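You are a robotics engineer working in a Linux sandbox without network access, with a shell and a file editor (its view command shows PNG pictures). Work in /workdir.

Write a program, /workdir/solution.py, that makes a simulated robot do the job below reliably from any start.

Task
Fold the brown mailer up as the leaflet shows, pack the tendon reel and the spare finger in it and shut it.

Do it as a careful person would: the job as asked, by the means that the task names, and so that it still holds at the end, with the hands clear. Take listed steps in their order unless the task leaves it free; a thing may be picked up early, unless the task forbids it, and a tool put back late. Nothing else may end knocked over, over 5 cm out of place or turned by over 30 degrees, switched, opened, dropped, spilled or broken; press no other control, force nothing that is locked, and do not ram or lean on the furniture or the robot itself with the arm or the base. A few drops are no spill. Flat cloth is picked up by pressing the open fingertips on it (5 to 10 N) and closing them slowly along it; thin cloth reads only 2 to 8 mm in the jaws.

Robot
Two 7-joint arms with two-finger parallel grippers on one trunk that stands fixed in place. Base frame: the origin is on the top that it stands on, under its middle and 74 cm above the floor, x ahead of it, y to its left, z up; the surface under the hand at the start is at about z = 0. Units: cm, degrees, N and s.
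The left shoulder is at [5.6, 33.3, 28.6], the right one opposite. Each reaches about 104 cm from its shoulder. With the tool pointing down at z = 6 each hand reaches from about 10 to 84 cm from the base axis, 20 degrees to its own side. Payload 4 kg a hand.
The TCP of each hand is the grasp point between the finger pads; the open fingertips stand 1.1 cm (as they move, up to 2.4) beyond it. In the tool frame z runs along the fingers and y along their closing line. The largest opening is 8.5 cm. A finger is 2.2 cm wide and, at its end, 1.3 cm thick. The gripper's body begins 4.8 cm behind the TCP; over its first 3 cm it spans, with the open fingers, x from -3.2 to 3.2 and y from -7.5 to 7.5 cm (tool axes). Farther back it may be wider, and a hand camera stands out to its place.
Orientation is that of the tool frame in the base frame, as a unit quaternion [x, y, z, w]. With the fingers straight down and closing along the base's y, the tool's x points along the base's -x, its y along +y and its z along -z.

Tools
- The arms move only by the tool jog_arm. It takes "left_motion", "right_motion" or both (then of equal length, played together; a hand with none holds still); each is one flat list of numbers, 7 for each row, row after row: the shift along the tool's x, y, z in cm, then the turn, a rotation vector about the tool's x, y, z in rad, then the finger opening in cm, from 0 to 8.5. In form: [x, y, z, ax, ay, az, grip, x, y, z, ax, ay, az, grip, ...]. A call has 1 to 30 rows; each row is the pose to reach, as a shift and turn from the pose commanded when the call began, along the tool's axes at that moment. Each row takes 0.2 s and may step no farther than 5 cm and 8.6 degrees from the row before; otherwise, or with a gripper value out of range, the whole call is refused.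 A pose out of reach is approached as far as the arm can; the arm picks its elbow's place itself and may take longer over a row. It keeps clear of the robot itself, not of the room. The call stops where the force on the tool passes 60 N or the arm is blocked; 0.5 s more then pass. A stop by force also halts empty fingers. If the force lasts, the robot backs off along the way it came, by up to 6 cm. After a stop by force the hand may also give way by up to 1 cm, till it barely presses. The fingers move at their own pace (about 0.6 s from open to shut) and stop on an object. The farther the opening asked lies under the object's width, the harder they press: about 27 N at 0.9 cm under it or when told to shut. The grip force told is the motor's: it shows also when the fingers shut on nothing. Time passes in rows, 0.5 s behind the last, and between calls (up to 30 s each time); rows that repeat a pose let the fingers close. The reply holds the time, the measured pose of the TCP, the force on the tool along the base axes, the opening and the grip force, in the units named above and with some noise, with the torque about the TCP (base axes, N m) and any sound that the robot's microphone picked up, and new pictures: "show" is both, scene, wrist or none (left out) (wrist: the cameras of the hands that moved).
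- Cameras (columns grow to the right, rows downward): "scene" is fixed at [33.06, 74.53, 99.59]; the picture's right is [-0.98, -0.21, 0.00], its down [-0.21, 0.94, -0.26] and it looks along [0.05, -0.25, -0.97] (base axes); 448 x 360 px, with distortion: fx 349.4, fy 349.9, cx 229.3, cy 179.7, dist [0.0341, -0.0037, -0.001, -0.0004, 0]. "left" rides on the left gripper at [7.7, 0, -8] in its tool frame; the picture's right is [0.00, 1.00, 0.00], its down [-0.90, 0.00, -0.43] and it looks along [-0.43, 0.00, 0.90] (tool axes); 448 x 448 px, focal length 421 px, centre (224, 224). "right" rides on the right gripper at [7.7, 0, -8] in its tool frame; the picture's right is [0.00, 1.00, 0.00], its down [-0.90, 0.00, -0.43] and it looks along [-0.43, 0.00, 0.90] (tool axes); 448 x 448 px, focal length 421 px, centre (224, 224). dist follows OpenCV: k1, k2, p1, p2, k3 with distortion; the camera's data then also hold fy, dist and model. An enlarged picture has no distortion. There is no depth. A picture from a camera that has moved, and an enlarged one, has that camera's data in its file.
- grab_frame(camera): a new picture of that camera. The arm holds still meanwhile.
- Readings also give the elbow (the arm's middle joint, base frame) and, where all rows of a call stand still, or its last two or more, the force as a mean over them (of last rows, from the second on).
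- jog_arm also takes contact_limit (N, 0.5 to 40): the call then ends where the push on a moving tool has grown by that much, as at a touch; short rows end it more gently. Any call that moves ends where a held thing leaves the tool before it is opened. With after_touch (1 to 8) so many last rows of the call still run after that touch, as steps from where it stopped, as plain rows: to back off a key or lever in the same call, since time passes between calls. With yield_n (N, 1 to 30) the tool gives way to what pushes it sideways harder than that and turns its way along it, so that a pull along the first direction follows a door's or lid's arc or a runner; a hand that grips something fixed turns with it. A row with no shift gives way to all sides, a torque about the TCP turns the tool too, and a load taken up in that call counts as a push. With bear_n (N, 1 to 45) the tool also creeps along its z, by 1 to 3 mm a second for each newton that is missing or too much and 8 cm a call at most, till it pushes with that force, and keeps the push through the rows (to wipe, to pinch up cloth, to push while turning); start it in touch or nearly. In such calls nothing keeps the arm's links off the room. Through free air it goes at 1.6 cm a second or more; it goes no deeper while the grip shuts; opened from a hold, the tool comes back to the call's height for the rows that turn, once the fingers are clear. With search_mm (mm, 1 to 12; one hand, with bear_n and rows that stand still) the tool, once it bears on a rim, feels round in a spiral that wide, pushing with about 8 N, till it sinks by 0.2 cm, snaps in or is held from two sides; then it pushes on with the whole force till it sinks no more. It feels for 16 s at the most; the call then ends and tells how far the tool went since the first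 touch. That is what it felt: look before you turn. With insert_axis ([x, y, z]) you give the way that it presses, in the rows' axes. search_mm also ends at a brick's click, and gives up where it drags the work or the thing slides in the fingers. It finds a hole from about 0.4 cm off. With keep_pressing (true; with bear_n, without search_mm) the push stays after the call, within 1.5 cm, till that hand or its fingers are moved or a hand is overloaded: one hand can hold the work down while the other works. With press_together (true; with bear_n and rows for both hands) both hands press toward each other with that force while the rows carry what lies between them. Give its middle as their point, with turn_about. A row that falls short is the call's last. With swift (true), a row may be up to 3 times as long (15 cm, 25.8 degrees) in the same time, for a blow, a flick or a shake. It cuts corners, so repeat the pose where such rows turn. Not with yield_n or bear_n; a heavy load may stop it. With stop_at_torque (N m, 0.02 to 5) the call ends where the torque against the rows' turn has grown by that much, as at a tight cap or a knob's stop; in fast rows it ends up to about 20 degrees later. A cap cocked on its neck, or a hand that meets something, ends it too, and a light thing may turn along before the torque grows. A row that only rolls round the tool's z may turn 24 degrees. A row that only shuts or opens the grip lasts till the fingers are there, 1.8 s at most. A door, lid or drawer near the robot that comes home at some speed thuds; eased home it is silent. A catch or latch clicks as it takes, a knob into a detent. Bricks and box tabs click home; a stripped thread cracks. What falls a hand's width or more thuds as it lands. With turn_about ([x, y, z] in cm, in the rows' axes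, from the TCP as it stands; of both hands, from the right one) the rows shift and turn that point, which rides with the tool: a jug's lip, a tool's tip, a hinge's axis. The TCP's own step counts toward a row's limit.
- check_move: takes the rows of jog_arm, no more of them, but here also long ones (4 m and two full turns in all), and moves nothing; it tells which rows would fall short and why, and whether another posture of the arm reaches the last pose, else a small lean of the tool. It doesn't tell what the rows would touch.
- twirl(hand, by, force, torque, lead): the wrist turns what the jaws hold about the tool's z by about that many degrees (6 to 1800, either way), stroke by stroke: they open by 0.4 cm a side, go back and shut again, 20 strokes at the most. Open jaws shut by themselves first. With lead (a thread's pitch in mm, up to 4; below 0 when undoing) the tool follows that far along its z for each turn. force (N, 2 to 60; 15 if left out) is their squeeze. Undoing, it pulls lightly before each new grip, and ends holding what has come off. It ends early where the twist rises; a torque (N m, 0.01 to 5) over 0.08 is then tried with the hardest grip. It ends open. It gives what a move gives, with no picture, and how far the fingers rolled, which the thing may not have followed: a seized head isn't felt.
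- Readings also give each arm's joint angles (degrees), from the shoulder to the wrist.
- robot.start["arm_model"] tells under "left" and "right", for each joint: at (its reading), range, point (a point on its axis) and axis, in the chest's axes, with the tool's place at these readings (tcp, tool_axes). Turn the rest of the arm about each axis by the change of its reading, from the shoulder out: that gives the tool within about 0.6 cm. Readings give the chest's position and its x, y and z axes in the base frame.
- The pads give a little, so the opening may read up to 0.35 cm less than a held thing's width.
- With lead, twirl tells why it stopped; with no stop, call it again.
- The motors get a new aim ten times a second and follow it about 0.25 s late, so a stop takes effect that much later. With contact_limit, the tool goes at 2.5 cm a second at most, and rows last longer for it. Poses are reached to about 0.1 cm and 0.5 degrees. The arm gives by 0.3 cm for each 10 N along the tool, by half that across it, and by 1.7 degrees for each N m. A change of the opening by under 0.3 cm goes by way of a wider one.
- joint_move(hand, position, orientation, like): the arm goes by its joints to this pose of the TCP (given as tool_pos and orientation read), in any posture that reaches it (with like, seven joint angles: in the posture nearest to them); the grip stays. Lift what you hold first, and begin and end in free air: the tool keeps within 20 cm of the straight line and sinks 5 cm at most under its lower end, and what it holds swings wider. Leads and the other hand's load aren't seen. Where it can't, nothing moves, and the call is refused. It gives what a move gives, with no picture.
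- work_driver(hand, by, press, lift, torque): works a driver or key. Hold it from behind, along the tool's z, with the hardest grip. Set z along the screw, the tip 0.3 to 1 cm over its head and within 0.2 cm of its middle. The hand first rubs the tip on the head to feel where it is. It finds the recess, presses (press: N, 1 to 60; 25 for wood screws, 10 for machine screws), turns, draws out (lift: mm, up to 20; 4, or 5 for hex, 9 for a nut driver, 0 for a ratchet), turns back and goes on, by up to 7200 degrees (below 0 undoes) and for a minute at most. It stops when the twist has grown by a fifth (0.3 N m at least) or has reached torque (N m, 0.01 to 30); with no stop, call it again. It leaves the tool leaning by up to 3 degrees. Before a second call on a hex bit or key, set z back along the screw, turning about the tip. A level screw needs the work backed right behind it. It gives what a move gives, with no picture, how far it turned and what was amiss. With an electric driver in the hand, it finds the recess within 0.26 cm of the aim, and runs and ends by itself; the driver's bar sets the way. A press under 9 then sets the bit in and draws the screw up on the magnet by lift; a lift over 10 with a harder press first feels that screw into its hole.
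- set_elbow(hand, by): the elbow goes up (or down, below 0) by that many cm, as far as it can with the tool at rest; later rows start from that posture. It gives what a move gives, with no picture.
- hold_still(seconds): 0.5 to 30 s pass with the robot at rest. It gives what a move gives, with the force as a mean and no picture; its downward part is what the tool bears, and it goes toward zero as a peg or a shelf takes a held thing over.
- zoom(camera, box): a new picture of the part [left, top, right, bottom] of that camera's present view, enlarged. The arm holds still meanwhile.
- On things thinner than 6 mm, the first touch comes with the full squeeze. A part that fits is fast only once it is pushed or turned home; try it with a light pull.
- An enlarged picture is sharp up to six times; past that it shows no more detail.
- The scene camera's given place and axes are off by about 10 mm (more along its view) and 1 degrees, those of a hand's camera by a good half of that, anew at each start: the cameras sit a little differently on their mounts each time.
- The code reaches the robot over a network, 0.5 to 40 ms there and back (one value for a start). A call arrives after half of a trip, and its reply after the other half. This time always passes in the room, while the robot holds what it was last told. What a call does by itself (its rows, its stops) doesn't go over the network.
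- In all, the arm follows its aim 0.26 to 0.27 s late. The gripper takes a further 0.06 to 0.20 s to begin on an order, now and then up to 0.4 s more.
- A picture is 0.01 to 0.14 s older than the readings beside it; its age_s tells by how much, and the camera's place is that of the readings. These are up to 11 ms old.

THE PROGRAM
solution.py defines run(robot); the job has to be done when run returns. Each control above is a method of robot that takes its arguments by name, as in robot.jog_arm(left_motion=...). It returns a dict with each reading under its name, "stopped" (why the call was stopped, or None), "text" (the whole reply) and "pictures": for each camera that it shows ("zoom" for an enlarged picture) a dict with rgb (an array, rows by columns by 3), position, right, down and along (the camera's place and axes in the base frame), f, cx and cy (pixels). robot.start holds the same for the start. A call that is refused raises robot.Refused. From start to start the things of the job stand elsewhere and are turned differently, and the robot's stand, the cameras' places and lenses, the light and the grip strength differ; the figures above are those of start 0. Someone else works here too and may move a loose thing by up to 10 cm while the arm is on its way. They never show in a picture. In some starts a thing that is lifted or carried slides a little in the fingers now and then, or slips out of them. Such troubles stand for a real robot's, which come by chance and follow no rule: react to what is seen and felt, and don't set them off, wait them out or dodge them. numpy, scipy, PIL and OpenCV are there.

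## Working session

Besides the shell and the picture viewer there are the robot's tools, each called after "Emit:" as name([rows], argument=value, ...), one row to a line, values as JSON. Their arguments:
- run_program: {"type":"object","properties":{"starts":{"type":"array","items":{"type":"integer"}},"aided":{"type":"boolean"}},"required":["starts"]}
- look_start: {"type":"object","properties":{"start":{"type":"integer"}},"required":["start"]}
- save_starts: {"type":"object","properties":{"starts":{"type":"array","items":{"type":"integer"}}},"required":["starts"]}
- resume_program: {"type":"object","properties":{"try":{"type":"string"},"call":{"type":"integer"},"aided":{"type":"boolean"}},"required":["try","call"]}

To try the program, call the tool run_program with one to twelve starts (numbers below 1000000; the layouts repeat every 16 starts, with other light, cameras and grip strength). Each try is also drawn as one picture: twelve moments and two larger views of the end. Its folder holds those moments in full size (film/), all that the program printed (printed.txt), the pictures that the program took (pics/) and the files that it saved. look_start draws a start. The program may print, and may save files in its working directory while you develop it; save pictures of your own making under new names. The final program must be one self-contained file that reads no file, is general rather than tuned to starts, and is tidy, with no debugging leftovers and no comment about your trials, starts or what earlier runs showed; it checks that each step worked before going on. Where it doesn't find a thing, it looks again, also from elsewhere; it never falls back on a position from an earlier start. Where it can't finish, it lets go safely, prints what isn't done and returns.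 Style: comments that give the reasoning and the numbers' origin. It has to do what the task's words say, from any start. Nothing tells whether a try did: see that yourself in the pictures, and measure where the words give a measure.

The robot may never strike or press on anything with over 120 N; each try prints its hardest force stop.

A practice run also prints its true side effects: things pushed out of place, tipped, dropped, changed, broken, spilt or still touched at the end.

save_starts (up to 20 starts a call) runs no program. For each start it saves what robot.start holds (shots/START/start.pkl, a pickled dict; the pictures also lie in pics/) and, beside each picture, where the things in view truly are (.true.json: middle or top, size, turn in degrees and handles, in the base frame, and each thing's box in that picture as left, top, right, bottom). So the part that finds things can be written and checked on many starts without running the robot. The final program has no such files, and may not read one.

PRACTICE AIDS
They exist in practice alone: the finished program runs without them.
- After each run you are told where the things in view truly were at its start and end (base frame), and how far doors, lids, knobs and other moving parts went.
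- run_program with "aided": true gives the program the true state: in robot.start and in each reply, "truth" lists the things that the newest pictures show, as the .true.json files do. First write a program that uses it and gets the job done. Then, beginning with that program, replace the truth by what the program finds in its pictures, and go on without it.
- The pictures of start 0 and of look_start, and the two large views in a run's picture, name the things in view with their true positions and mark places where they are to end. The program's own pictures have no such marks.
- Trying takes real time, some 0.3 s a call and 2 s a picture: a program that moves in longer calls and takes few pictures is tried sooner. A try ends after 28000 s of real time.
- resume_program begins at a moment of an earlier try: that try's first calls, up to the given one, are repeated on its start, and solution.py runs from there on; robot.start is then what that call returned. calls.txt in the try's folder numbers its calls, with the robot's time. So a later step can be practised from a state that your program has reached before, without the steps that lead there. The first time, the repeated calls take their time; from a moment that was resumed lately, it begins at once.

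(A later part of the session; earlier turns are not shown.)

```bash
cd /workdir; for s in 49 51 59; do echo "#### $s"; ./lg runs/076_start$s 7 150 | grep -v "glance\|item\|hold \|touch\|in box"; done
```

```text
#### 49
 515s c226 == 7 raise the right side [1072s] [25. 51.2 -76.7]
 531s c232 slide 13.0 [25. 51.16 -76.65] [34. 42.16 -76.65]
 554s c244 find18 prior [0.2 -0.1 0. ] err [0.1 0.1 0. ] 0.97/0.04 bw=82(81) 
 572s c252 bend right m 1.2 axis [0.3 -0.2 0.9] cam [-0.1 -1. -0.2] tip [17.5 -1.2 -0.6]
 595s c262 find20 prior [0. 0. 0.3] err [0.1 0.2 0.4] 0.98/0.06 bw=82(82) row=42(39) rwt=18(29) riw=11(3) 
 595s c262 == 8 roll in and lock the right side [1280s] [34.2 42.2 -77.6]
 595s c262 == square
 610s c265 bend right m 3.0 axis [0.3 -0.2 0.9] cam [0.9 0. -0.3] tip [8.4 3. 6.6]
 626s c273 find21 prior [0. 0. 0.4] err [0.1 0. 0.5] 0.98/0.05 bw=85(84) lid=-43(-44) lbe=82(82) rbe=78(78) rwt=17(29) riw=10(3) 
 635s c276 bend right m 1.2 axis [-0. -0.4 0.9] cam [0. -0.9 -0.4] tip [18.4 2.3 8.2]
 681s c289 find22 prior [0. -0.1 0.3] err [0.1 0. 0.6] 0.96/0.07 bw=82(82) rbe=90(80) row=49(50) rwt=88(44) riw=14(66) 
 681s c289 == square
 703s c298 bend left m 3.0 axis [-0. -0. 1.] cam [0. 1. 0.] tip [-8.4 3. 6.2]
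 719s c306 find24 prior [0.1 0. -0.3] err [-0.1 0.2 -0.2] 0.97/0.05 bw=82(81) lid=-44(-44) lbe=80(82) rbe=91(79) rwt=92(44) riw=18(66) 
 734s c312 slide 4.0 [34.23 42.42 -77.19] [37.23 39.42 -77.19]
 765s c327 find26 prior [-0.3 -0.1 -0.2] err [-0.1 0.1 0.1] 0.96/0.04 bw=82(81) rbe=86(78) rwt=91(44) riw=18(65) 
 778s c333 bend right m 1.2 axis [0.5 -0.2 0.8] cam [0.1 1. 0.2] tip [8.8 0.1 5.2]
 816s c344 find28 prior [-0.1 0. 0.2] err [0.1 0. 0.4] 0.97/0.07 bw=82(82) rbe=90(80) row=49(50) rwt=86(44) riw=21(67) 
 816s c344 == square
 838s c352 bend left m 3.0 axis [-0. -0. 1.] cam [0. 1. 0.] tip [-8.4 3. 6.2]
 855s c360 find30 prior [0. 0. -0.2] err [-0.1 0.1 -0.2] 0.96/0.05 bw=82(82) lid=-45(-44) lbe=79(81) rbe=91(79) rwt=88(44) riw=22(67) 
 872s c366 slide 5.0 [38. 39.57 -76.24] [38. 42.57 -56.24]
 901s c381 find32 prior [-0.2 0. -0.4] err [-0.1 0.3 0. ] 0.97/0.05 bw=83(82) rbe=89(78) rwt=88(44) riw=23(66) 
 916s c389 bend right m 1.2 axis [0.5 -0.4 0.8] cam [0.2 0.9 0.3] tip [9. 2.6 5.4]
 956s c400 find34 prior [-0.1 -0.1 0.1] err [0. -0.1 0.4] 0.95/0.05 bw=83(83) row=90(90) rwt=90(74) riw=90(106) 
 971s c406 bend left m 3.0 axis [-0. -0. 1.] cam [1. 0. 0.] tip [8.4 0. 6.3]
 979s c409 heard ['heard: click']
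 994s c416 find36 prior [-0.1 -0.1 0.4] err [-0.1 0.2 0.1] 0.95/0.04 bw=84(83) row=90(90) rwt=90(88) riw=90(91) 
 994s c416 == 9 raise the left side [2219s] [38.6 42.8 -55.9]
1011s c422 bend left m 2.1 axis [-0.3 -0. 1. ] cam [0. 1. 0.] tip [-17.4 2.4 -0.8]
1036s c433 find38 prior [-0.4 0. 0.5] err [-0.2 0.1 0.8] 0.98/0.05 bw=84(83) low=43(41) lwt=15(22) liw=11(8) 
1036s c433 == 10 roll in and lock the left side [2299s] [38.7 42.8 -55.2]
1043s c434 bend left m 1.2 axis [-0. -0. 1.] cam [0. 1. 0.] tip [-18.4 -1.2 7.7]
1058s c436 heard ['heard: click']
1068s c442 find39 prior [-0.3 -0.1 0.5] err [-0.1 0.2 0.5] 0.96/0.05 bw=84(84) low=90(90) lwt=90(85) liw=90(95) 
1068s c442 == 11 pack the tendon reel [2370s] [38.8 42.9 -55.5]
1092s c450 slide 37.0 [38.82 42.85 -55.48] [35.82 36.85 134.52]
1129s c466 find41 prior [0. 0. -0.4] err [0.1 -0.1 -0.4] 0.96/0.04 bw=84(84) 
1158s c481 == 12 pack the spare finger [2496s] [35.4 36.8 -225.4]
1185s c497 == 13 bend the left lid wing [2530s] [35.4 36.8 -225.4]
1210s c505 bend left m 1.2 axis [-0.4 -0.4 0.8] cam [0.9 -0.2 0.4] tip [-13.4 11.4 8.4]
1244s c519 find45 prior [0. 0.1 0.6] err [0.1 -0.2 0.5] 0.94/0.04 bw=84(84) lwing=98(96) 
1244s c519 == 14 bend the right lid wing [2636s] [35.5 36.9 -225.5]
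1266s c528 bend left m 1.8 axis [0.6 -0.4 0.7] cam [-0. -0.9 -0.4] tip [13. 11.6 8. ]
1268s c529 TROUBLE a finger met the card too early
1290s c540 find47 prior [0.9 0. 0.6] err [0. 0. 0.4] 0.95/0.05 bw=84(84) 
1314s c553 bend left m 1.3 axis [0.4 -0.4 0.8] cam [0.5 -0.7 -0.6] tip [13.7 11.4 7.9]
1342s c565 find49 prior [-0.1 -0.2 0.2] err [0.2 -0.1 0.5] 0.95/0.04 bw=83(84) rwing=95(95) 
1342s c565 == 15 bend the tuck flap [2810s] [36. 36.6 -225.5]
1353s c569 bend left m 1.3 axis [-0. 0.7 0.7] cam [-1. 0. -0.] tip [-2.5 14.9 14.5]
1375s c577 find51 prior [-0.1 0.1 -0.5] err [0.1 -0.1 -0.2] 0.97/0.04 bw=86(84) tf=47(48) 
1375s c577 == 16 shut the lid [2871s] [36. 36.9 -225.2]
1375s c577 slide 10.0 [35.97 36.87 -225.23] [41.97 30.87 104.77]
1408s c589 find53 prior [0.2 0. 0.5] err [0. -0.1 0.4] 0.96/0.04 bw=85(84) 
1428s c598 bend right m 1.7 axis [-0.3 0.7 0.7] cam [0.9 0.2 0.2] tip [1.5 8.7 14.4]
1459s c608 elbow right 7.7 from furniture, 12.8 off
1468s c613 find55 prior [0. -0.1 0.4] err [0.1 -0.1 0.4] 0.92/0.07 bw=90(91) lid=90(90) lwing=96(96) rwing=96(95) tf=85(90) 
1468s c613 PRINT The mailer is folded, packed and shut.
1468s c613 end [3060s, cpu 197] rwing=95 tf=90 lwt=84 liw=95 low=90 lbe=90 rbe=90 lfe=89 lid=90 lwing=96 bw=91 riw=91 rwt=88 row=90 fw=89 rfe=89
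#### 51
 522s c223 == 7 raise the right side [1150s] [27.7 42. -248.9]
 527s c224 bend left m 1.7 axis [0.3 -0. 1. ] cam [0. -1. -0.] tip [17.4 -2.4 -0.8]
 553s c236 find17 prior [0. 0. 0.5] err [0.2 0. 0.6] 0.96/0.05 bw=86(86) row=46(41) rwt=14(24) riw=9(5) 
 553s c236 == 8 roll in and lock the right side [1269s] [27.7 42.2 -248.4]
 558s c237 bend left m 1.2 axis [-0. -0.2 1. ] cam [0. -1. -0.2] tip [18.4 1.1 8. ]
 569s c240 heard ['heard: click']
 577s c245 find18 prior [0. 0. -0.5] err [0. 0. -0.6] 0.99/0.05 bw=86(86) row=90(90) rwt=90(86) riw=90(93) 
 577s c245 == 9 raise the left side [1360s] [27.8 42.1 -248.6]
 598s c253 bend right m 1.1 axis [-0.3 0.2 0.9] cam [-0.1 -1. 0.2] tip [-17.5 1.2 -0.6]
 621s c263 find20 prior [0.2 0. -0.2] err [0.4 -0.1 -0.6] 0.97/0.06 bw=86(86) low=45(40) lwt=13(24) liw=8(4) 
 621s c263 == 10 roll in and lock the left side [1481s] [27.9 42.3 -248.6]
 625s c264 bend right m 1.2 axis [-0. 0.2 1. ] cam [0. -1. 0.2] tip [-18.4 -1.1 8. ]
 646s c269 heard ['heard: click']
 652s c274 find21 prior [0.1 0. -0.3] err [0.1 0. -0.7] 0.95/0.05 bw=86(86) low=90(90) lwt=90(83) liw=90(97) 
 652s c274 == 11 pack the tendon reel [1579s] [27.9 42.2 -248.7]
 692s c294 == 12 pack the spare finger [1648s] [27.9 42.2 -248.7]
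 717s c309 == 13 bend the left lid wing [1695s] [27.9 42.2 -248.7]
 717s c309 slide 24.0 [27.88 42.18 -248.74] [39.88 57.18 -188.74]
 769s c323 find25 prior [-0.1 0. 0.4] err [-0.1 0.1 0.4] 0.94/0.04 bw=86(86) lwt=90(83) liw=90(97) 
 783s c329 bend left m 1.5 axis [-0.4 -0.1 0.9] cam [-0.5 -0.8 -0.3] tip [-13.5 10.9 7.6]
 808s c340 find27 prior [0. 0. 0.3] err [0. 0. 0.3] 0.95/0.04 bw=87(86) lwt=90(83) liw=90(97) lwing=97(96) 
 808s c340 == 14 bend the right lid wing [1872s] [39.8 57.1 -188.7]
 824s c347 bend left m 1.6 axis [0.6 -0.4 0.7] cam [-0. -0.9 -0.4] tip [13. 11.6 8. ]
 826s c348 TROUBLE a finger met the card too early
 846s c358 find29 prior [0.7 -0.2 0.2] err [-0.1 -0.1 -0.5] 0.95/0.04 bw=85(86) lwt=90(83) liw=90(97) 
 865s c366 bend left m 1.4 axis [0.4 -0.4 0.8] cam [0.5 -0.7 -0.6] tip [13.7 11.4 7.9]
 868s c367 TROUBLE a finger met the card too early
 885s c377 find31 prior [0.7 -0.1 0.1] err [-0.1 0.1 -0.4] 0.92/0.04 bw=87(86) lwt=90(83) liw=90(97) 
 899s c384 bend left m 1.3 axis [0.4 -0.4 0.8] cam [0.9 0.2 -0.4] tip [13.4 11.4 8.4]
 924s c395 find33 prior [-0.1 0.2 -0.6] err [0. 0.1 -0.2] 0.96/0.04 bw=87(86) lwt=90(83) liw=90(97) rwing=98(97) 
 924s c395 == 15 bend the tuck flap [2088s] [41.5 56.8 -190.2]
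 934s c400 bend left m 2.7 axis [-0. 0.7 0.7] cam [-1. 0. -0.] tip [-2.5 14.9 14.5]
 956s c408 find35 prior [-0.1 0.1 -0.2] err [0. -0.1 0.4] 0.96/0.04 bw=86(86) lwt=90(83) liw=90(97) tf=48(49) 
 956s c408 == 16 shut the lid [2125s] [41.4 57. -189.6]
 956s c408 slide 20.0 [41.37 56.99 -189.6 ] [35.37 50.99 90.4 ]
 990s c420 find37 prior [0. 0. 0.8] err [0.1 0. 0.4] 0.96/0.04 bw=87(86) lwt=90(83) liw=90(97) 
1008s c429 bend left m 2.2 axis [0.3 0.7 0.7] cam [0.9 -0.2 -0.2] tip [1. 8.7 14.4]
1043s c442 find39 prior [0.1 -0.1 -0.8] err [0. 0. -0.2] 0.93/0.07 bw=91(91) lid=90(89) lwt=90(83) liw=90(96) lwing=96(96) rwing=96(96) tf=85(90) 
1043s c442 PRINT The mailer is folded, packed and shut.
1043s c442 end [2261s, cpu 166] lbe=90 lwing=96 liw=96 lwt=83 low=90 bw=91 lid=89 riw=94 lfe=89 rwing=96 rwt=85 rbe=90 row=90 tf=90 fw=89 rfe=89
#### 59
 582s c263 == 7 raise the right side [1213s] [27.4 28.7 40.3]
 586s c264 bend left m 2.0 axis [0.3 -0. 1. ] cam [0. 1. -0.] tip [17.4 -2.4 -0.8]
 608s c274 find19 prior [-0.1 0. 0.4] err [0.1 0. 0.2] 0.96/0.05 bw=88(86) row=41(41) rwt=21(31) riw=14(3) 
 608s c274 == 8 roll in and lock the right side [1317s] [27.4 28.8 40.2]
 617s c275 bend left m 1.2 axis [-0. -0.2 1. ] cam [0. -1. -0.2] tip [18.4 2.3 8. ]
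 644s c281 heard ['heard: click']
 651s c286 find20 prior [-0.1 0. 0.3] err [0.1 0. 0.5] 0.98/0.05 bw=86(86) row=90(90) rwt=90(93) riw=90(87) 
 651s c286 == 9 raise the left side [1460s] [27.5 28.8 40.5]
 665s c292 slide 7.0 [27.48 28.8 40.53] [33.48 31.8 40.53]
 695s c306 find22 prior [0. 0. 0.2] err [-0.1 0.1 0. ] 0.96/0.04 bw=86(85) 
 709s c313 bend right m 1.6 axis [-0.3 -0. 1. ] cam [0. 1. 0.] tip [-17.4 -2.4 -0.8]
 731s c323 find24 prior [-0.4 0. -0.2] err [-0.3 0.1 -0.3] 0.98/0.06 bw=86(86) low=45(42) lwt=17(28) liw=12(5) 
 731s c323 == 10 roll in and lock the left side [1636s] [33.4 31.9 39.7]
 736s c324 bend right m 1.2 axis [-0. -0.2 1. ] cam [0. 1. 0.2] tip [-18.4 2.3 8. ]
 752s c328 heard ['heard: click']
 758s c333 find25 prior [-0.3 0. -0.1] err [-0.3 0.1 -0.4] 0.96/0.05 bw=86(86) low=90(90) lwt=90(87) liw=90(93) 
 758s c333 == 11 pack the tendon reel [1719s] [33.4 31.9 39.6]
 771s c340 TROUBLE the jaws missed the tendon reel
 780s c347 find26 prior [-0.3 0.1 -0.4] err [-0.1 0. -0.2] 0.91/0.04 bw=86(86) 
 796s c353 slide 15.0 [33.65 31.96 39.83] [33.65 28.96 109.83]
 825s c366 find28 prior [-0.1 -0.1 -0.2] err [-0.1 -0.1 -0.4] 0.92/0.04 bw=85(86) 
 852s c382 == 12 pack the spare finger [1895s] [33.8 29. 109.6]
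 879s c398 == 13 bend the left lid wing [1947s] [33.8 29. 109.6]
 898s c405 bend left m 1.1 axis [-0.4 -0.1 0.9] cam [-0. -1. -0.1] tip [-13.5 11.2 7.6]
 900s c406 TROUBLE a finger met the card too early
 922s c416 find32 prior [-0.9 -0.2 -1.6] err [-0.1 -0.2 -0.1] 0.94/0.04 bw=86(86) 
 938s c422 bend left m 1.1 axis [-0.4 0.2 0.9] cam [-0.5 -0.9 -0.1] tip [-13.1 10.7 7.4]
 940s c423 TROUBLE a finger met the card too early
 970s c434 find34 prior [-0.2 0. -0.2] err [-0.1 -0.2 -0.4] 0.94/0.04 bw=86(86) 
 997s c445 bend left m 1.2 axis [-0.4 -0.1 0.9] cam [0. 1. 0.1] tip [-13.5 11.2 7.6]
1026s c456 find36 prior [-0.2 -0.3 -0.6] err [-0.1 -0.1 -0.7] 0.95/0.04 bw=86(86) lwing=95(94) 
1026s c456 == 14 bend the right lid wing [2156s] [33.7 29.7 110.3]
1046s c463 bend left m 1.2 axis [0.4 -0.4 0.8] cam [0.5 -0.7 -0.6] tip [13.7 11.4 7.9]
1074s c474 find38 prior [0. 0. -0.6] err [0. -0.1 -0.2] 0.93/0.05 bw=84(86) rwing=96(96) 
1074s c474 == 15 bend the tuck flap [2225s] [33.6 29.9 110.8]
1074s c474 slide 13.0 [33.59 29.85 110.85] [33.59 32.85 410.85]
1107s c487 find40 prior [-0.1 0. -0.2] err [0. 0. -0.6] 0.95/0.04 bw=86(86) 
1113s c490 bend left m 1.6 axis [-0. 0.7 0.7] cam [1. 0. 0.] tip [2.5 14.9 14.5]
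1134s c498 find42 prior [0. 0.2 0.4] err [0.1 -0.2 -0.1] 0.95/0.04 bw=87(87) tf=49(50) 
1134s c498 == 16 shut the lid [2317s] [34.1 32.9 49.9]
1156s c509 bend left m 2.6 axis [0.2 0.7 0.7] cam [1. -0.1 -0.1] tip [1.2 8.5 14.2]
1190s c521 elbow right 7.8 from furniture, 5.0 off
1193s c524 find44 prior [0.2 -0.1 -0.1] err [-0.1 0.2 -0.3] 0.93/0.09 bw=92(91) lid=91(90) lwing=95(94) rwing=97(96) tf=72(89) 
1193s c524 PRINT The mailer is folded, packed and shut.
1193s c524 end [2403s, cpu 166] riw=88 rwt=92 row=90 rfe=89 rbe=90 lwing=94 tf=89 lid=90 lbe=90 rwing=96 fw=84 bw=91 low=90 lwt=87 liw=93 lfe=89
```

```bash
cd /workdir; for s in 46 55 53; do echo "#### $s"; ./lg runs/076_start$s 1 170 | grep -v "glance\|item" | head -48; done
```

```text
#### 46
 168s c92 == 1 raise the back wall [355s] [23.6 -16. 100.3]
 194s c95 slide 27.0 [23.6 -16.01 100.28] [20.6 -7.01 210.28]
 207s c101 hold left pinch [-5.5 -5.1 3.4] lean 0 g 0.25
 225s c110 find6 prior [0.2 0. 0.5] err [-0.1 0.1 0.5] 0.99/0.05 
 249s c120 hold left flap [17.6 0. 0.3] lean 20 g 7.40
 249s c120 bend right m 1.9 axis [-0.2 -0. 1. ] cam [0. -1. 0.] tip [-3.1 27.8 0.2]
 292s c141 find8 prior [0. 0.3 -0.4] err [0. -0.1 -0.2] 0.95/0.05 bw=50(55) lid=30(23) 
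 292s c141 == 2 set the back wall upright [613s] [20.7 -6.7 210.8]
 316s c150 hold left flap [17.6 0. 0.3] lean 20 g 7.34
 316s c150 bend right m 1.8 axis [-0. 0.2 1. ] cam [-1. 0. -0.] tip [-4. 11. 16.]
 379s c169 find10 prior [0.1 -0.3 0.9] err [0. -0.1 0.1] 0.69/0.06 0.61/0.07 0.80/0.05 0.80/0.05 bw=45(46) lid=45(74) lbe=-40(0) rbe=-46(0) 
 419s c179 hold left flap [17.6 0. 0.3] lean 20 g 7.51
 419s c179 bend right m 1.8 axis [-0. -0. 1.] cam [-1. 0. 0.] tip [0. 9.4 15.8]
 476s c198 find12 prior [0.2 0.3 2.1] err [0. -0.1 0.4] 0.83/0.06 bw=32(33) lid=49(75) lbe=-43(0) rbe=-44(0) 
 499s c208 hold left flap [17.6 0. 0.3] lean 20 g 7.57
 499s c208 bend right m 1.8 axis [-0.2 0.2 1. ] cam [-1. -0. -0.2] tip [-4. 12. 14.6]
 550s c224 find14 prior [0. -0.2 1.5] err [0. -0.1 0.4] 0.80/0.06 bw=68(31) lid=-37(78) lbe=-45(0) rbe=-43(0) 
 580s c238 find16 prior [0. -0.1 0.4] err [0.1 -0.1 0.3] 0.73/0.05 0.73/0.05 0.76/0.05 0.76/0.05 0.77/0.04 0.77/0.04 bw=73(31) lid=-41(78) lbe=-46(0) rbe=-43(0) 
 595s c245 hold left flap [17.6 0. 0.3] lean 20 g 7.33
 595s c245 bend right m 1.8 axis [-0.2 0.8 0.5] cam [-1. -0.2 -0.1] tip [0. 17.1 11.6]
 612s c250 stop: stopped in row 4 (right hand): the force on the tool passed its limit at 60 N (the readings are from after the
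 612s c250 TROUBLE stopped in row 4 (right hand): the force on the tool passed its limit at 60 N (the readings are from after the stop)
 655s c265 find17 prior [0.1 0.1 0.4] err [0. -0.1 0.3] 0.79/0.06 0.80/0.06 0.81/0.05 bw=69(30) lid=-33(78) lbe=-48(0) rbe=-43(0) 
 696s c281 find19 prior [0. -0.1 0.3] err [0.1 0. 0.5] 0.74/0.06 0.74/0.06 0.77/0.05 0.77/0.05 0.76/0.04 0.76/0.04 bw=71(30) lid=-35(78) lbe=-47(0) rbe=-45(0) 
 716s c288 hold left flap [17.6 0. 0.3] lean 20 g 7.36
 716s c288 bend right m 1.8 axis [0.2 0.8 0.6] cam [-1. 0.2 0.1] tip [-4. 16.5 12.5]
 762s c304 find20 prior [0.1 0.3 0.6] err [0. 0. 0.3] 0.80/0.07 bw=32(32) lid=48(91) lbe=-42(0) rbe=-45(0) 
 783s c313 hold left flap [17.6 0. 0.3] lean 20 g 7.35
 783s c313 bend right m 1.8 axis [-0.2 0.2 1. ] cam [-1. -0. -0.2] tip [4. 12.2 14.6]
 858s c334 find22 prior [0.2 0.2 0.4] err [0. -0.1 0. ] 0.80/0.06 0.80/0.06 0.79/0.06 0.79/0.06 0.81/0.05 bw=75(32) lid=-42(90) lbe=-47(0) rbe=-42(0) 
 896s c351 find24 prior [0. -0.1 0. ] err [0. -0.1 0. ] 0.66/0.06 0.66/0.06 0.70/0.05 0.70/0.05 0.73/0.05 0.73/0.04 bw=75(32) lid=-43(90) lbe=-48(0) rbe=-41(0) 
 914s c359 hold left flap [17.6 0. 0.3] lean 20 g 7.33
 914s c359 bend right m 1.5 axis [-0. 0.8 0.5] cam [-1. 0. -0.] tip [4. 16.2 12.2]
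 960s c375 find25 prior [0.1 0.2 0. ] err [-0.1 0. 0.4] 0.82/0.06 bw=31(32) lid=50(91) lbe=-43(0) rbe=-45(0) 
 960s c375 PRINT Giving up: it failed time and again. Not done: set the back wall upright; fold in the left back ear; fold in the left front ear; fold in the right back e
 960s c375 end [2003s, cpu 223] rfe=-1 fw=72 row=0 rwt=-0 riw=0 lfe=-1 rbe=0 bw=32 low=-0 liw=-0 lwt=-0 rwing=-6 lid=91 lbe=0 tf=-56 lwing=-8
#### 55
 144s c86 == 1 raise the back wall [278s] [27.9 43.4 -151.9]
 168s c91 slide 11.0 [27.91 43.38 -151.88] [24.91 43.38 -101.88]
 179s c95 hold left pinch [-4.1 -5.1 3.4] lean 15 g 0.25
 192s c103 find4 prior [0.2 -0.1 -0.2] err [0.1 0. -0.1] 0.98/0.05 
 210s c112 hold right flap [17.6 -0. 0.4] lean 20 g 6.93
 210s c112 bend left m 1.7 axis [-0.2 -0. 1. ] cam [0. -1. 0.] tip [-3.1 27.8 0.2]
 259s c135 find6 prior [-0.3 0.4 -0.3] err [0. 0. -0.1] 0.97/0.05 bw=61(59) lid=17(19) 
 259s c135 == 2 set the back wall upright [513s] [25. 43.5 -102.1]
 280s c144 hold right flap [17.6 -0. 0.4] lean 20 g 6.86
 280s c144 bend left m 1.8 axis [-0. 0.2 1. ] cam [-1. 0. -0.] tip [-4. 10.4 16.6]
 368s c165 find8 prior [0. -0.2 1.1] err [0. 0. 0.6] 0.72/0.06 0.72/0.06 0.78/0.05 0.78/0.05 0.72/0.05 0.73/0.05 bw=51(50) lid=51(76) lbe=-46(0) rbe=-39(0) 
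 419s c177 hold right flap [17.6 -0. 0.4] lean 20 g 6.99
 419s c177 bend left m 1.8 axis [-0. -0.2 1. ] cam [1. 0. 0.] tip [-4. 6.5 16. ]
 511s c202 find10 prior [0.1 0. 0.3] err [0.1 -0.1 0.1] 0.72/0.06 0.72/0.06 0.74/0.05 0.74/0.05 0.76/0.05 0.76/0.05 bw=44(44) lid=55(76) lbe=-47(0) rbe=-43(0) 
 551s c212 hold right flap [17.6 -0. 0.4] lean 20 g 7.16
 551s c212 bend left m 1.8 axis [-0.2 -0.2 1. ] cam [-1. 0. -0.2] tip [-4. 7.7 15.6]
 661s c235 find12 prior [0. 0. 0.1] err [0.2 0. -0.2] 0.67/0.06 0.67/0.06 0.71/0.05 0.71/0.05 0.76/0.04 0.76/0.04 bw=59(44) lid=37(75) lbe=-43(0) rbe=-40(0) 
 713s c247 hold right flap [17.6 -0. 0.4] lean 20 g 6.85
 713s c247 bend left m 1.8 axis [-0.2 -0.1 1. ] cam [1. -0. 0.2] tip [0. 7. 16.6]
 803s c271 find14 prior [-0.1 -0.1 0.9] err [0.1 -0.1 0.2] 0.68/0.06 0.68/0.06 0.72/0.06 0.72/0.06 0.78/0.05 0.78/0.05 bw=45(44) lid=57(78) lbe=-44(0) rbe=-39(0) 
 844s c283 hold right flap [17.6 -0. 0.4] lean 20 g 6.90
 844s c283 bend left m 1.8 axis [-0.2 -0.2 1. ] cam [-1. 0. -0.2] tip [-4. 7. 15.5]
 933s c304 find16 prior [-0.1 0. 1.1] err [0. 0. 0.4] 0.68/0.06 0.68/0.06 0.73/0.05 0.73/0.05 0.75/0.04 0.75/0.04 bw=61(44) lid=43(75) lbe=-45(0) rbe=-44(0) 
 972s c314 hold right flap [17.6 -0. 0.4] lean 20 g 6.91
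 972s c314 bend left m 1.7 axis [-0. -0.2 1. ] cam [-1. 0. 0.] tip [0. 5.3 16.5]
1062s c340 find18 prior [-1.1 -0.4 0.6] err [-1.1 -0.4 0.6] 0.62/0.06 0.62/0.06 0.73/0.05 0.67/0.05 0.72/0.05 0.71/0.05 fw=71(58) bw=88(45) lid=-43(84) lbe=-46(0) rbe=-46
1118s c350 find19 prior [-1.1 -0.4 0.6] err [-1.1 -0.4 0.6] 0.75/0.07 0.75/0.07 0.71/0.05 0.71/0.05 0.69/0.05 0.69/0.05 fw=71(58) bw=88(45) lid=-43(84) lbe=-46(0) rbe=-46
1179s c361 find20 prior [-1.1 -0.4 0.6] err [-1.1 -0.4 0.6] 0.65/0.07 0.66/0.07 0.71/0.05 0.71/0.05 0.71/0.05 0.71/0.05 fw=71(58) bw=88(45) lid=-43(84) lbe=-46(0) rbe=-46
1179s c361 PRINT Giving up: the mailer was not found again. Not done: set the back wall upright; fold in the left back ear; fold in the left front ear; fold in the right 
1179s c361 end [2352s, cpu 466] low=1 lwt=1 liw=0 lfe=0 lbe=0 fw=58 tf=-62 bw=45 lwing=-10 rwing=-8 lid=84 rbe=1 row=-3 rfe=-1 rwt=1 riw=1
#### 53
 129s c79 == 1 raise the back wall [270s] [27.9 36.9 152.1]
 141s c81 slide 2.0 [27.9 36.94 152.06] [26.9 35.94 157.06]
 149s c85 hold left pinch [-4.1 -5.1 3.4] lean 15 g 0.22
 160s c93 find4 prior [-0.1 -0.1 -0.2] err [-0.1 0.1 -0.3] 0.98/0.05 
 180s c102 hold right flap [-17.6 -0. 0.4] lean 20 g 6.84
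 180s c102 bend left m 1.2 axis [-0.2 -0. 1. ] cam [0. -1. 0.] tip [4.5 27.8 0.2]
 231s c126 find6 prior [-0.3 0.2 0.7] err [-0.2 0.1 0. ] 0.99/0.05 bw=-1(0) lid=30(26) 
 253s c135 hold right flap [-17.6 -0. 0.4] lean 20 g 6.92
 253s c135 bend left m 2.2 axis [-0. -0. 1.] cam [0. -1. 0.] tip [-3.8 28.9 6.7]
 280s c147 find8 prior [-0.2 -0.3 -0.2] err [0. 0. 0.2] 0.99/0.05 bw=-3(0) lid=31(27) 
 307s c157 hold right flap [-17.6 -0. 0.4] lean 20 g 6.81
 307s c157 bend left m 1.8 axis [-0. -0. 1.] cam [0. 1. 0.] tip [-3.8 29.1 6.2]
 338s c169 find10 prior [0.1 -0.1 0. ] err [0. 0.1 0.5] 0.99/0.05 bw=-1(0) lid=29(28) 
 365s c179 hold right flap [-17.6 -0. 0.4] lean 20 g 6.80
 365s c179 bend left m 2.0 axis [-0. -0. 1.] cam [0. -1. 0.] tip [-3.8 29.1 6.4]
 392s c191 find12 prior [-0.2 -0.4 0.3] err [0. 0. 0.5] 0.99/0.05 bw=-2(0) lid=31(28) 
 422s c201 hold right flap [-17.6 -0. 0.4] lean 20 g 6.85
 422s c201 bend left m 2.1 axis [-0. -0. 1.] cam [0. 1. 0.] tip [-3.8 28.9 6.6]
 453s c213 find14 prior [-0.2 -0.4 -0.7] err [0. 0.1 -0.4] 0.98/0.05 bw=-1(0) lid=29(28) 
 478s c223 hold right flap [-17.6 -0. 0.4] lean 20 g 6.84
 478s c223 bend left m 2.0 axis [-0. -0. 1.] cam [0. -1. 0.] tip [-3.8 29.1 6.4]
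 506s c235 find16 prior [0.1 -0.2 -0.8] err [-0.1 0. -0.2] 0.99/0.05 bw=-3(0) lid=33(28) 
 523s c238 slide 1.0 [27.56 36.33 156.82] [27.56 35.33 156.82]
 536s c243 hold left pinch [-4.1 -5.1 3.4] lean 15 g 0.24
 547s c251 find18 prior [0.1 -0.1 -0.4] err [-0.1 0. -0.3] 0.96/0.05 bw=-2(1) 
 567s c261 hold right flap [-17.6 -0. 0.4] lean 20 g 6.81
 567s c261 bend left m 1.0 axis [-0. -0.2 1. ] cam [0. -1. -0.2] tip [-3.8 29.2 7. ]
 594s c273 find20 prior [-0.2 -0.4 -0.5] err [0. 0. -0.1] 0.99/0.05 bw=-2(0) lid=33(29) 
 632s c289 hold right flap [-17.6 -0. 0.4] lean 20 g 6.85
 632s c289 bend left m 1.1 axis [-0. -0.2 1. ] cam [0. 1. 0.2] tip [-3.8 29. 7.4]
 663s c301 find22 prior [-0.1 -0.3 -0.2] err [0.1 0.1 0.1] 0.99/0.05 bw=-1(0) lid=31(29) 
 694s c311 hold right flap [-17.6 -0. 0.4] lean 20 g 6.74
 694s c311 bend left m 2.4 axis [-0. -0. 1.] cam [0. 1. 0.] tip [-3.8 28.8 7. ]
 724s c323 find24 prior [-0.3 -0.4 -0.3] err [0. 0.1 -0.3] 0.99/0.05 bw=-2(0) lid=31(29) 
 748s c332 hold right flap [-17.6 -0. 0.4] lean 20 g 6.78
 748s c332 bend left m 2.4 axis [-0. -0. 1.] cam [0. -1. 0.] tip [-3.8 28.9 6.6]
 775s c344 find26 prior [0. -0.1 -0.5] err [0. 0.1 -0.1] 0.99/0.05 bw=-2(0) lid=33(29) 
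 775s c344 PRINT Giving up: it failed time and again. Not done: raise the back wall; set the back wall upright; fold in the left back ear; fold in the left front ear; fol
 775s c344 end [1549s, cpu 142] lfe=-1 fw=72 lwing=0 low=0 lwt=-0 liw=0 lbe=1 rfe=-1 tf=1 lid=29 bw=0 rbe=0 rwing=-1 row=0 rwt=-0 riw=-0
```

```bash
cd /workdir; for s in 44 45; do echo "#### $s"; ./lg runs/076_start$s 0 170 | grep -v "glance" | head -60; done
```

```text
#### 44
 64s c45 survey [17.54 20.02 -75.61] [0.1 0. 0.4] Table(yaw=-134.5, low=array([-66.5, -25.5]), high=array([40.5, 43. ])) [47.9 7.6 -129.82] [(array([27.39, 47.26, -83.76]
 64s c45 == 0 raise the front wall [140s] [17.5 20. -75.6]
 85s c54 hold left base [3.1 3.6 0.7] lean 35 g 6.53
 85s c54 bend right m 2.1 axis [-0. -0. 1.] cam [0. -1. 0.] tip [2.6 -12.2 0. ]
 128s c77 find2 prior [-0.7 0.1 -7.9] err [0. 0. 0.2] 0.98/0.06 fw=72(72) 
 128s c77 == 1 raise the back wall [267s] [18.1 19.7 -67.8]
 142s c79 item spare finger [27.19 47.29 -85.39] 1.00 [-0.1 0. 0.6]
 144s c81 item tendon reel [40.12 41.88 0. ] 0.97 [0. 0. 162.]
 144s c81 slide 44.0 [18.1 19.67 -67.77] [-11.9 16.67 82.23]
 162s c87 hold right pinch [2.5 -5.1 3.4] lean 0 g 0.23
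 275s c107 find4 prior [-7.8 -1. 51.8] err [-7.8 -1. 51.8] 0.18/0.11 0.27/0.09 0.18/0.10 0.37/0.08 0.19/0.08 0.37/0.08 fw=73(82) the mailer was not found again
 275s c107 TROUBLE the mailer was not found again
 402s c125 find5 prior [-7.8 -1. 51.8] err [-7.8 -1. 51.8] 0.25/0.09 0.28/0.13 0.26/0.08 0.41/0.10 0.26/0.07 0.43/0.09 fw=73(82) the mailer was not found again
 502s c139 find6 prior [-7.8 -1. 51.8] err [-7.8 -1. 51.8] 0.23/0.09 0.33/0.17 0.17/0.09 0.30/0.10 0.20/0.08 0.28/0.09 fw=73(82) the mailer was not found again
 546s c151 find7 prior [-7.8 -1. 51.8] err [-7.8 -1. 51.8] 0.26/0.10 0.31/0.10 0.24/0.10 0.24/0.11 0.23/0.08 0.28/0.10 fw=73(82) the mailer was not found again
 546s c151 PRINT Giving up: the mailer was not found again. Not done: raise the back wall; set the back wall upright; fold in the left back ear; fold in the left front ea
 546s c151 end [1234s, cpu 333] rwing=0 rbe=0 riw=0 rwt=0 lwing=-2 row=-0 tf=0 lid=-1 bw=-1 rfe=-2 lbe=1 low=0 lwt=0 liw=-0 fw=82 lfe=-28
#### 45
 63s c44 survey [12.52 10.92 -80.6 ] [0. 0. -0.6] Table(yaw=-90.0, low=array([-46.5, -6. ]), high=array([56. , 63.5])) [49.4 5.03 -93.64] [(array([32.99, 35.09, -44.64]),
 63s c44 == 0 raise the front wall [123s] [12.5 10.9 -80.6]
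 87s c53 hold left base [3.1 3.6 0.7] lean 35 g 6.79
 87s c53 bend right m 0.4 axis [-0. -0. 1.] cam [0. -1. 0.] tip [-5.5 -12.2 0. ]
 100s c61 flap slipped
 150s c89 find2 prior [0.3 -0.3 3.5] err [0.1 0.1 0.2] 0.93/0.06 fw=116(9) 
 150s c89 == 1 raise the back wall [289s] [13. 11. -83.8]
 169s c90 set aside spare finger
 192s c93 item spare finger [32.89 35.08 -44.38] 1.00 [-0.1 0. 0.6]
 218s c103 touch False z 3.08 of 3.33 [0.4 0. -0.1] [0.2 -0.3 -0.7]
 224s c108 item spare finger [38.95 -23.98 -179.9 ] 1.00 [-0.2 0. 0.1]
 224s c108 now at [38.95 -23.98 -179.9 ] 21.9
 224s c108 set aside tendon reel
 278s c118 item tendon reel [19.03 32.48 0. ] 0.97 [0. 0.1 85. ]
 299s c126 touch True z 2.23 of 2.41 [0.1 0.5 -0.1] [-0.6 0. 0.6]
 305s c131 item tendon reel [38.86 -33.25 0. ] 0.96 [0.1 0.1 45. ]
 305s c131 now at [38.86 -33.25 0. ] 29.6
 305s c131 slide 12.0 [12.99 11.01 -83.75] [15.99 14.01 -33.75]
 326s c138 find4 prior [0.1 0.1 0.2] err [0. 0. 0.1] 0.95/0.06 fw=105(9) 
 326s c138 TROUBLE the card has been moved
 331s c142 find5 prior [0. 0. 0.1] err [-0.1 0. 0.1] 0.93/0.06 fw=94(9) bw=0(-0) lid=1(0) 
 331s c142 slide 43.0 [12.88 11.16 -83.85] [27.88 14.16 76.15]
 350s c145 TROUBLE the jaws did not shut on the card
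 362s c152 find6 prior [-0.1 0. 0.1] err [0. 0. 0.1] 0.94/0.06 fw=90(9) bw=1(-0) lid=-0(0) 
 362s c152 slide 43.0 [12.9 11.09 -83.9 ] [27.9 14.09 76.1 ]
 380s c156 TROUBLE the jaws did not shut on the card
 394s c163 find8 prior [0. 0. 0.1] err [0. 0. 0.1] 0.95/0.06 fw=90(9) bw=1(-0) lid=-0(0) 
 394s c163 slide 43.0 [12.92 11.14 -83.94] [27.92 14.14 76.06]
 414s c167 TROUBLE the jaws did not shut on the card
 426s c174 find10 prior [0. 0. 0.1] err [0. 0. 0.1] 0.94/0.06 fw=90(9) bw=0(-0) lid=0(0) 
 426s c174 slide 43.0 [12.88 11.13 -83.89] [27.88 14.13 76.11]
 447s c181 find12 prior [0. 0. 0.1] err [0.1 0. 0.2] 0.93/0.06 fw=83(9) bw=1(-0) 
 447s c181 TROUBLE the card has been moved
 452s c185 find13 prior [0.1 0. 0.2] err [-0.1 0. 0.1] 0.95/0.06 fw=83(9) bw=0(-0) lid=0(0) 
 452s c185 slide 43.0 [12.88 11.16 -83.91] [27.88 14.16 76.09]
 467s c188 TROUBLE the jaws did not shut on the card
 479s c195 find14 prior [-0.1 0. 0.1] err [0. 0. 0.1] 0.95/0.06 fw=89(9) bw=1(-0) lid=-0(0) 
 479s c195 slide 43.0 [12.91 11.11 -83.92] [27.91 14.11 76.08]
 498s c199 TROUBLE the jaws did not shut on the card
 509s c206 find16 prior [0. 0. 0.1] err [0. 0. 0.1] 0.94/0.06 fw=90(9) bw=0(-0) lid=0(0) 
 509s c206 slide 43.0 [12.91 11.12 -83.89] [27.91 14.12 76.11]
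 531s c213 find18 prior [0. 0. 0.1] err [0. 0. 0.2] 0.92/0.06 fw=82(9) bw=1(-0) 
 531s c213 TROUBLE the card has been moved
 536s c217 find19 prior [0. 0. 0.2] err [0. 0. 0.1] 0.95/0.06 fw=84(9) bw=0(-0) lid=1(0) 
 536s c217 slide 12.0 [12.89 11.11 -83.86] [15.89 14.11 -33.86]
 552s c220 TROUBLE the jaws did not shut on the card
 565s c227 find20 prior [0. 0. 0.1] err [0. 0. 0.] 0.94/0.06 fw=90(9) bw=1(-0) lid=-0(0) 
 565s c227 slide 43.0 [12.91 11.13 -83.96] [27.91 14.13 76.04]
 584s c234 find22 prior [0. 0. 0.] err [0.1 0. 0.2] 0.93/0.06 fw=83(9) bw=1(-0) 
 584s c234 TROUBLE the card has been moved
 588s c238 find23 prior [0.1 0. 0.2] err [0. 0. 0.1] 0.96/0.06 fw=84(9) bw=0(-0) lid=0(0) 
 588s c238 PRINT Giving up: it failed time and again. Not done: raise the back wall; set the back wall upright; fold in the left back ear; fold in the left front ear; fol
 588s c238 end [1081s, cpu 177] rwing=0 tf=-0 lid=0 rbe=0 bw=-0 lwing=0 row=0 rwt=-0 lbe=0 riw=-0 low=0 lwt=-0 liw=-0 fw=9 lfe=-0 rfe=-1
```

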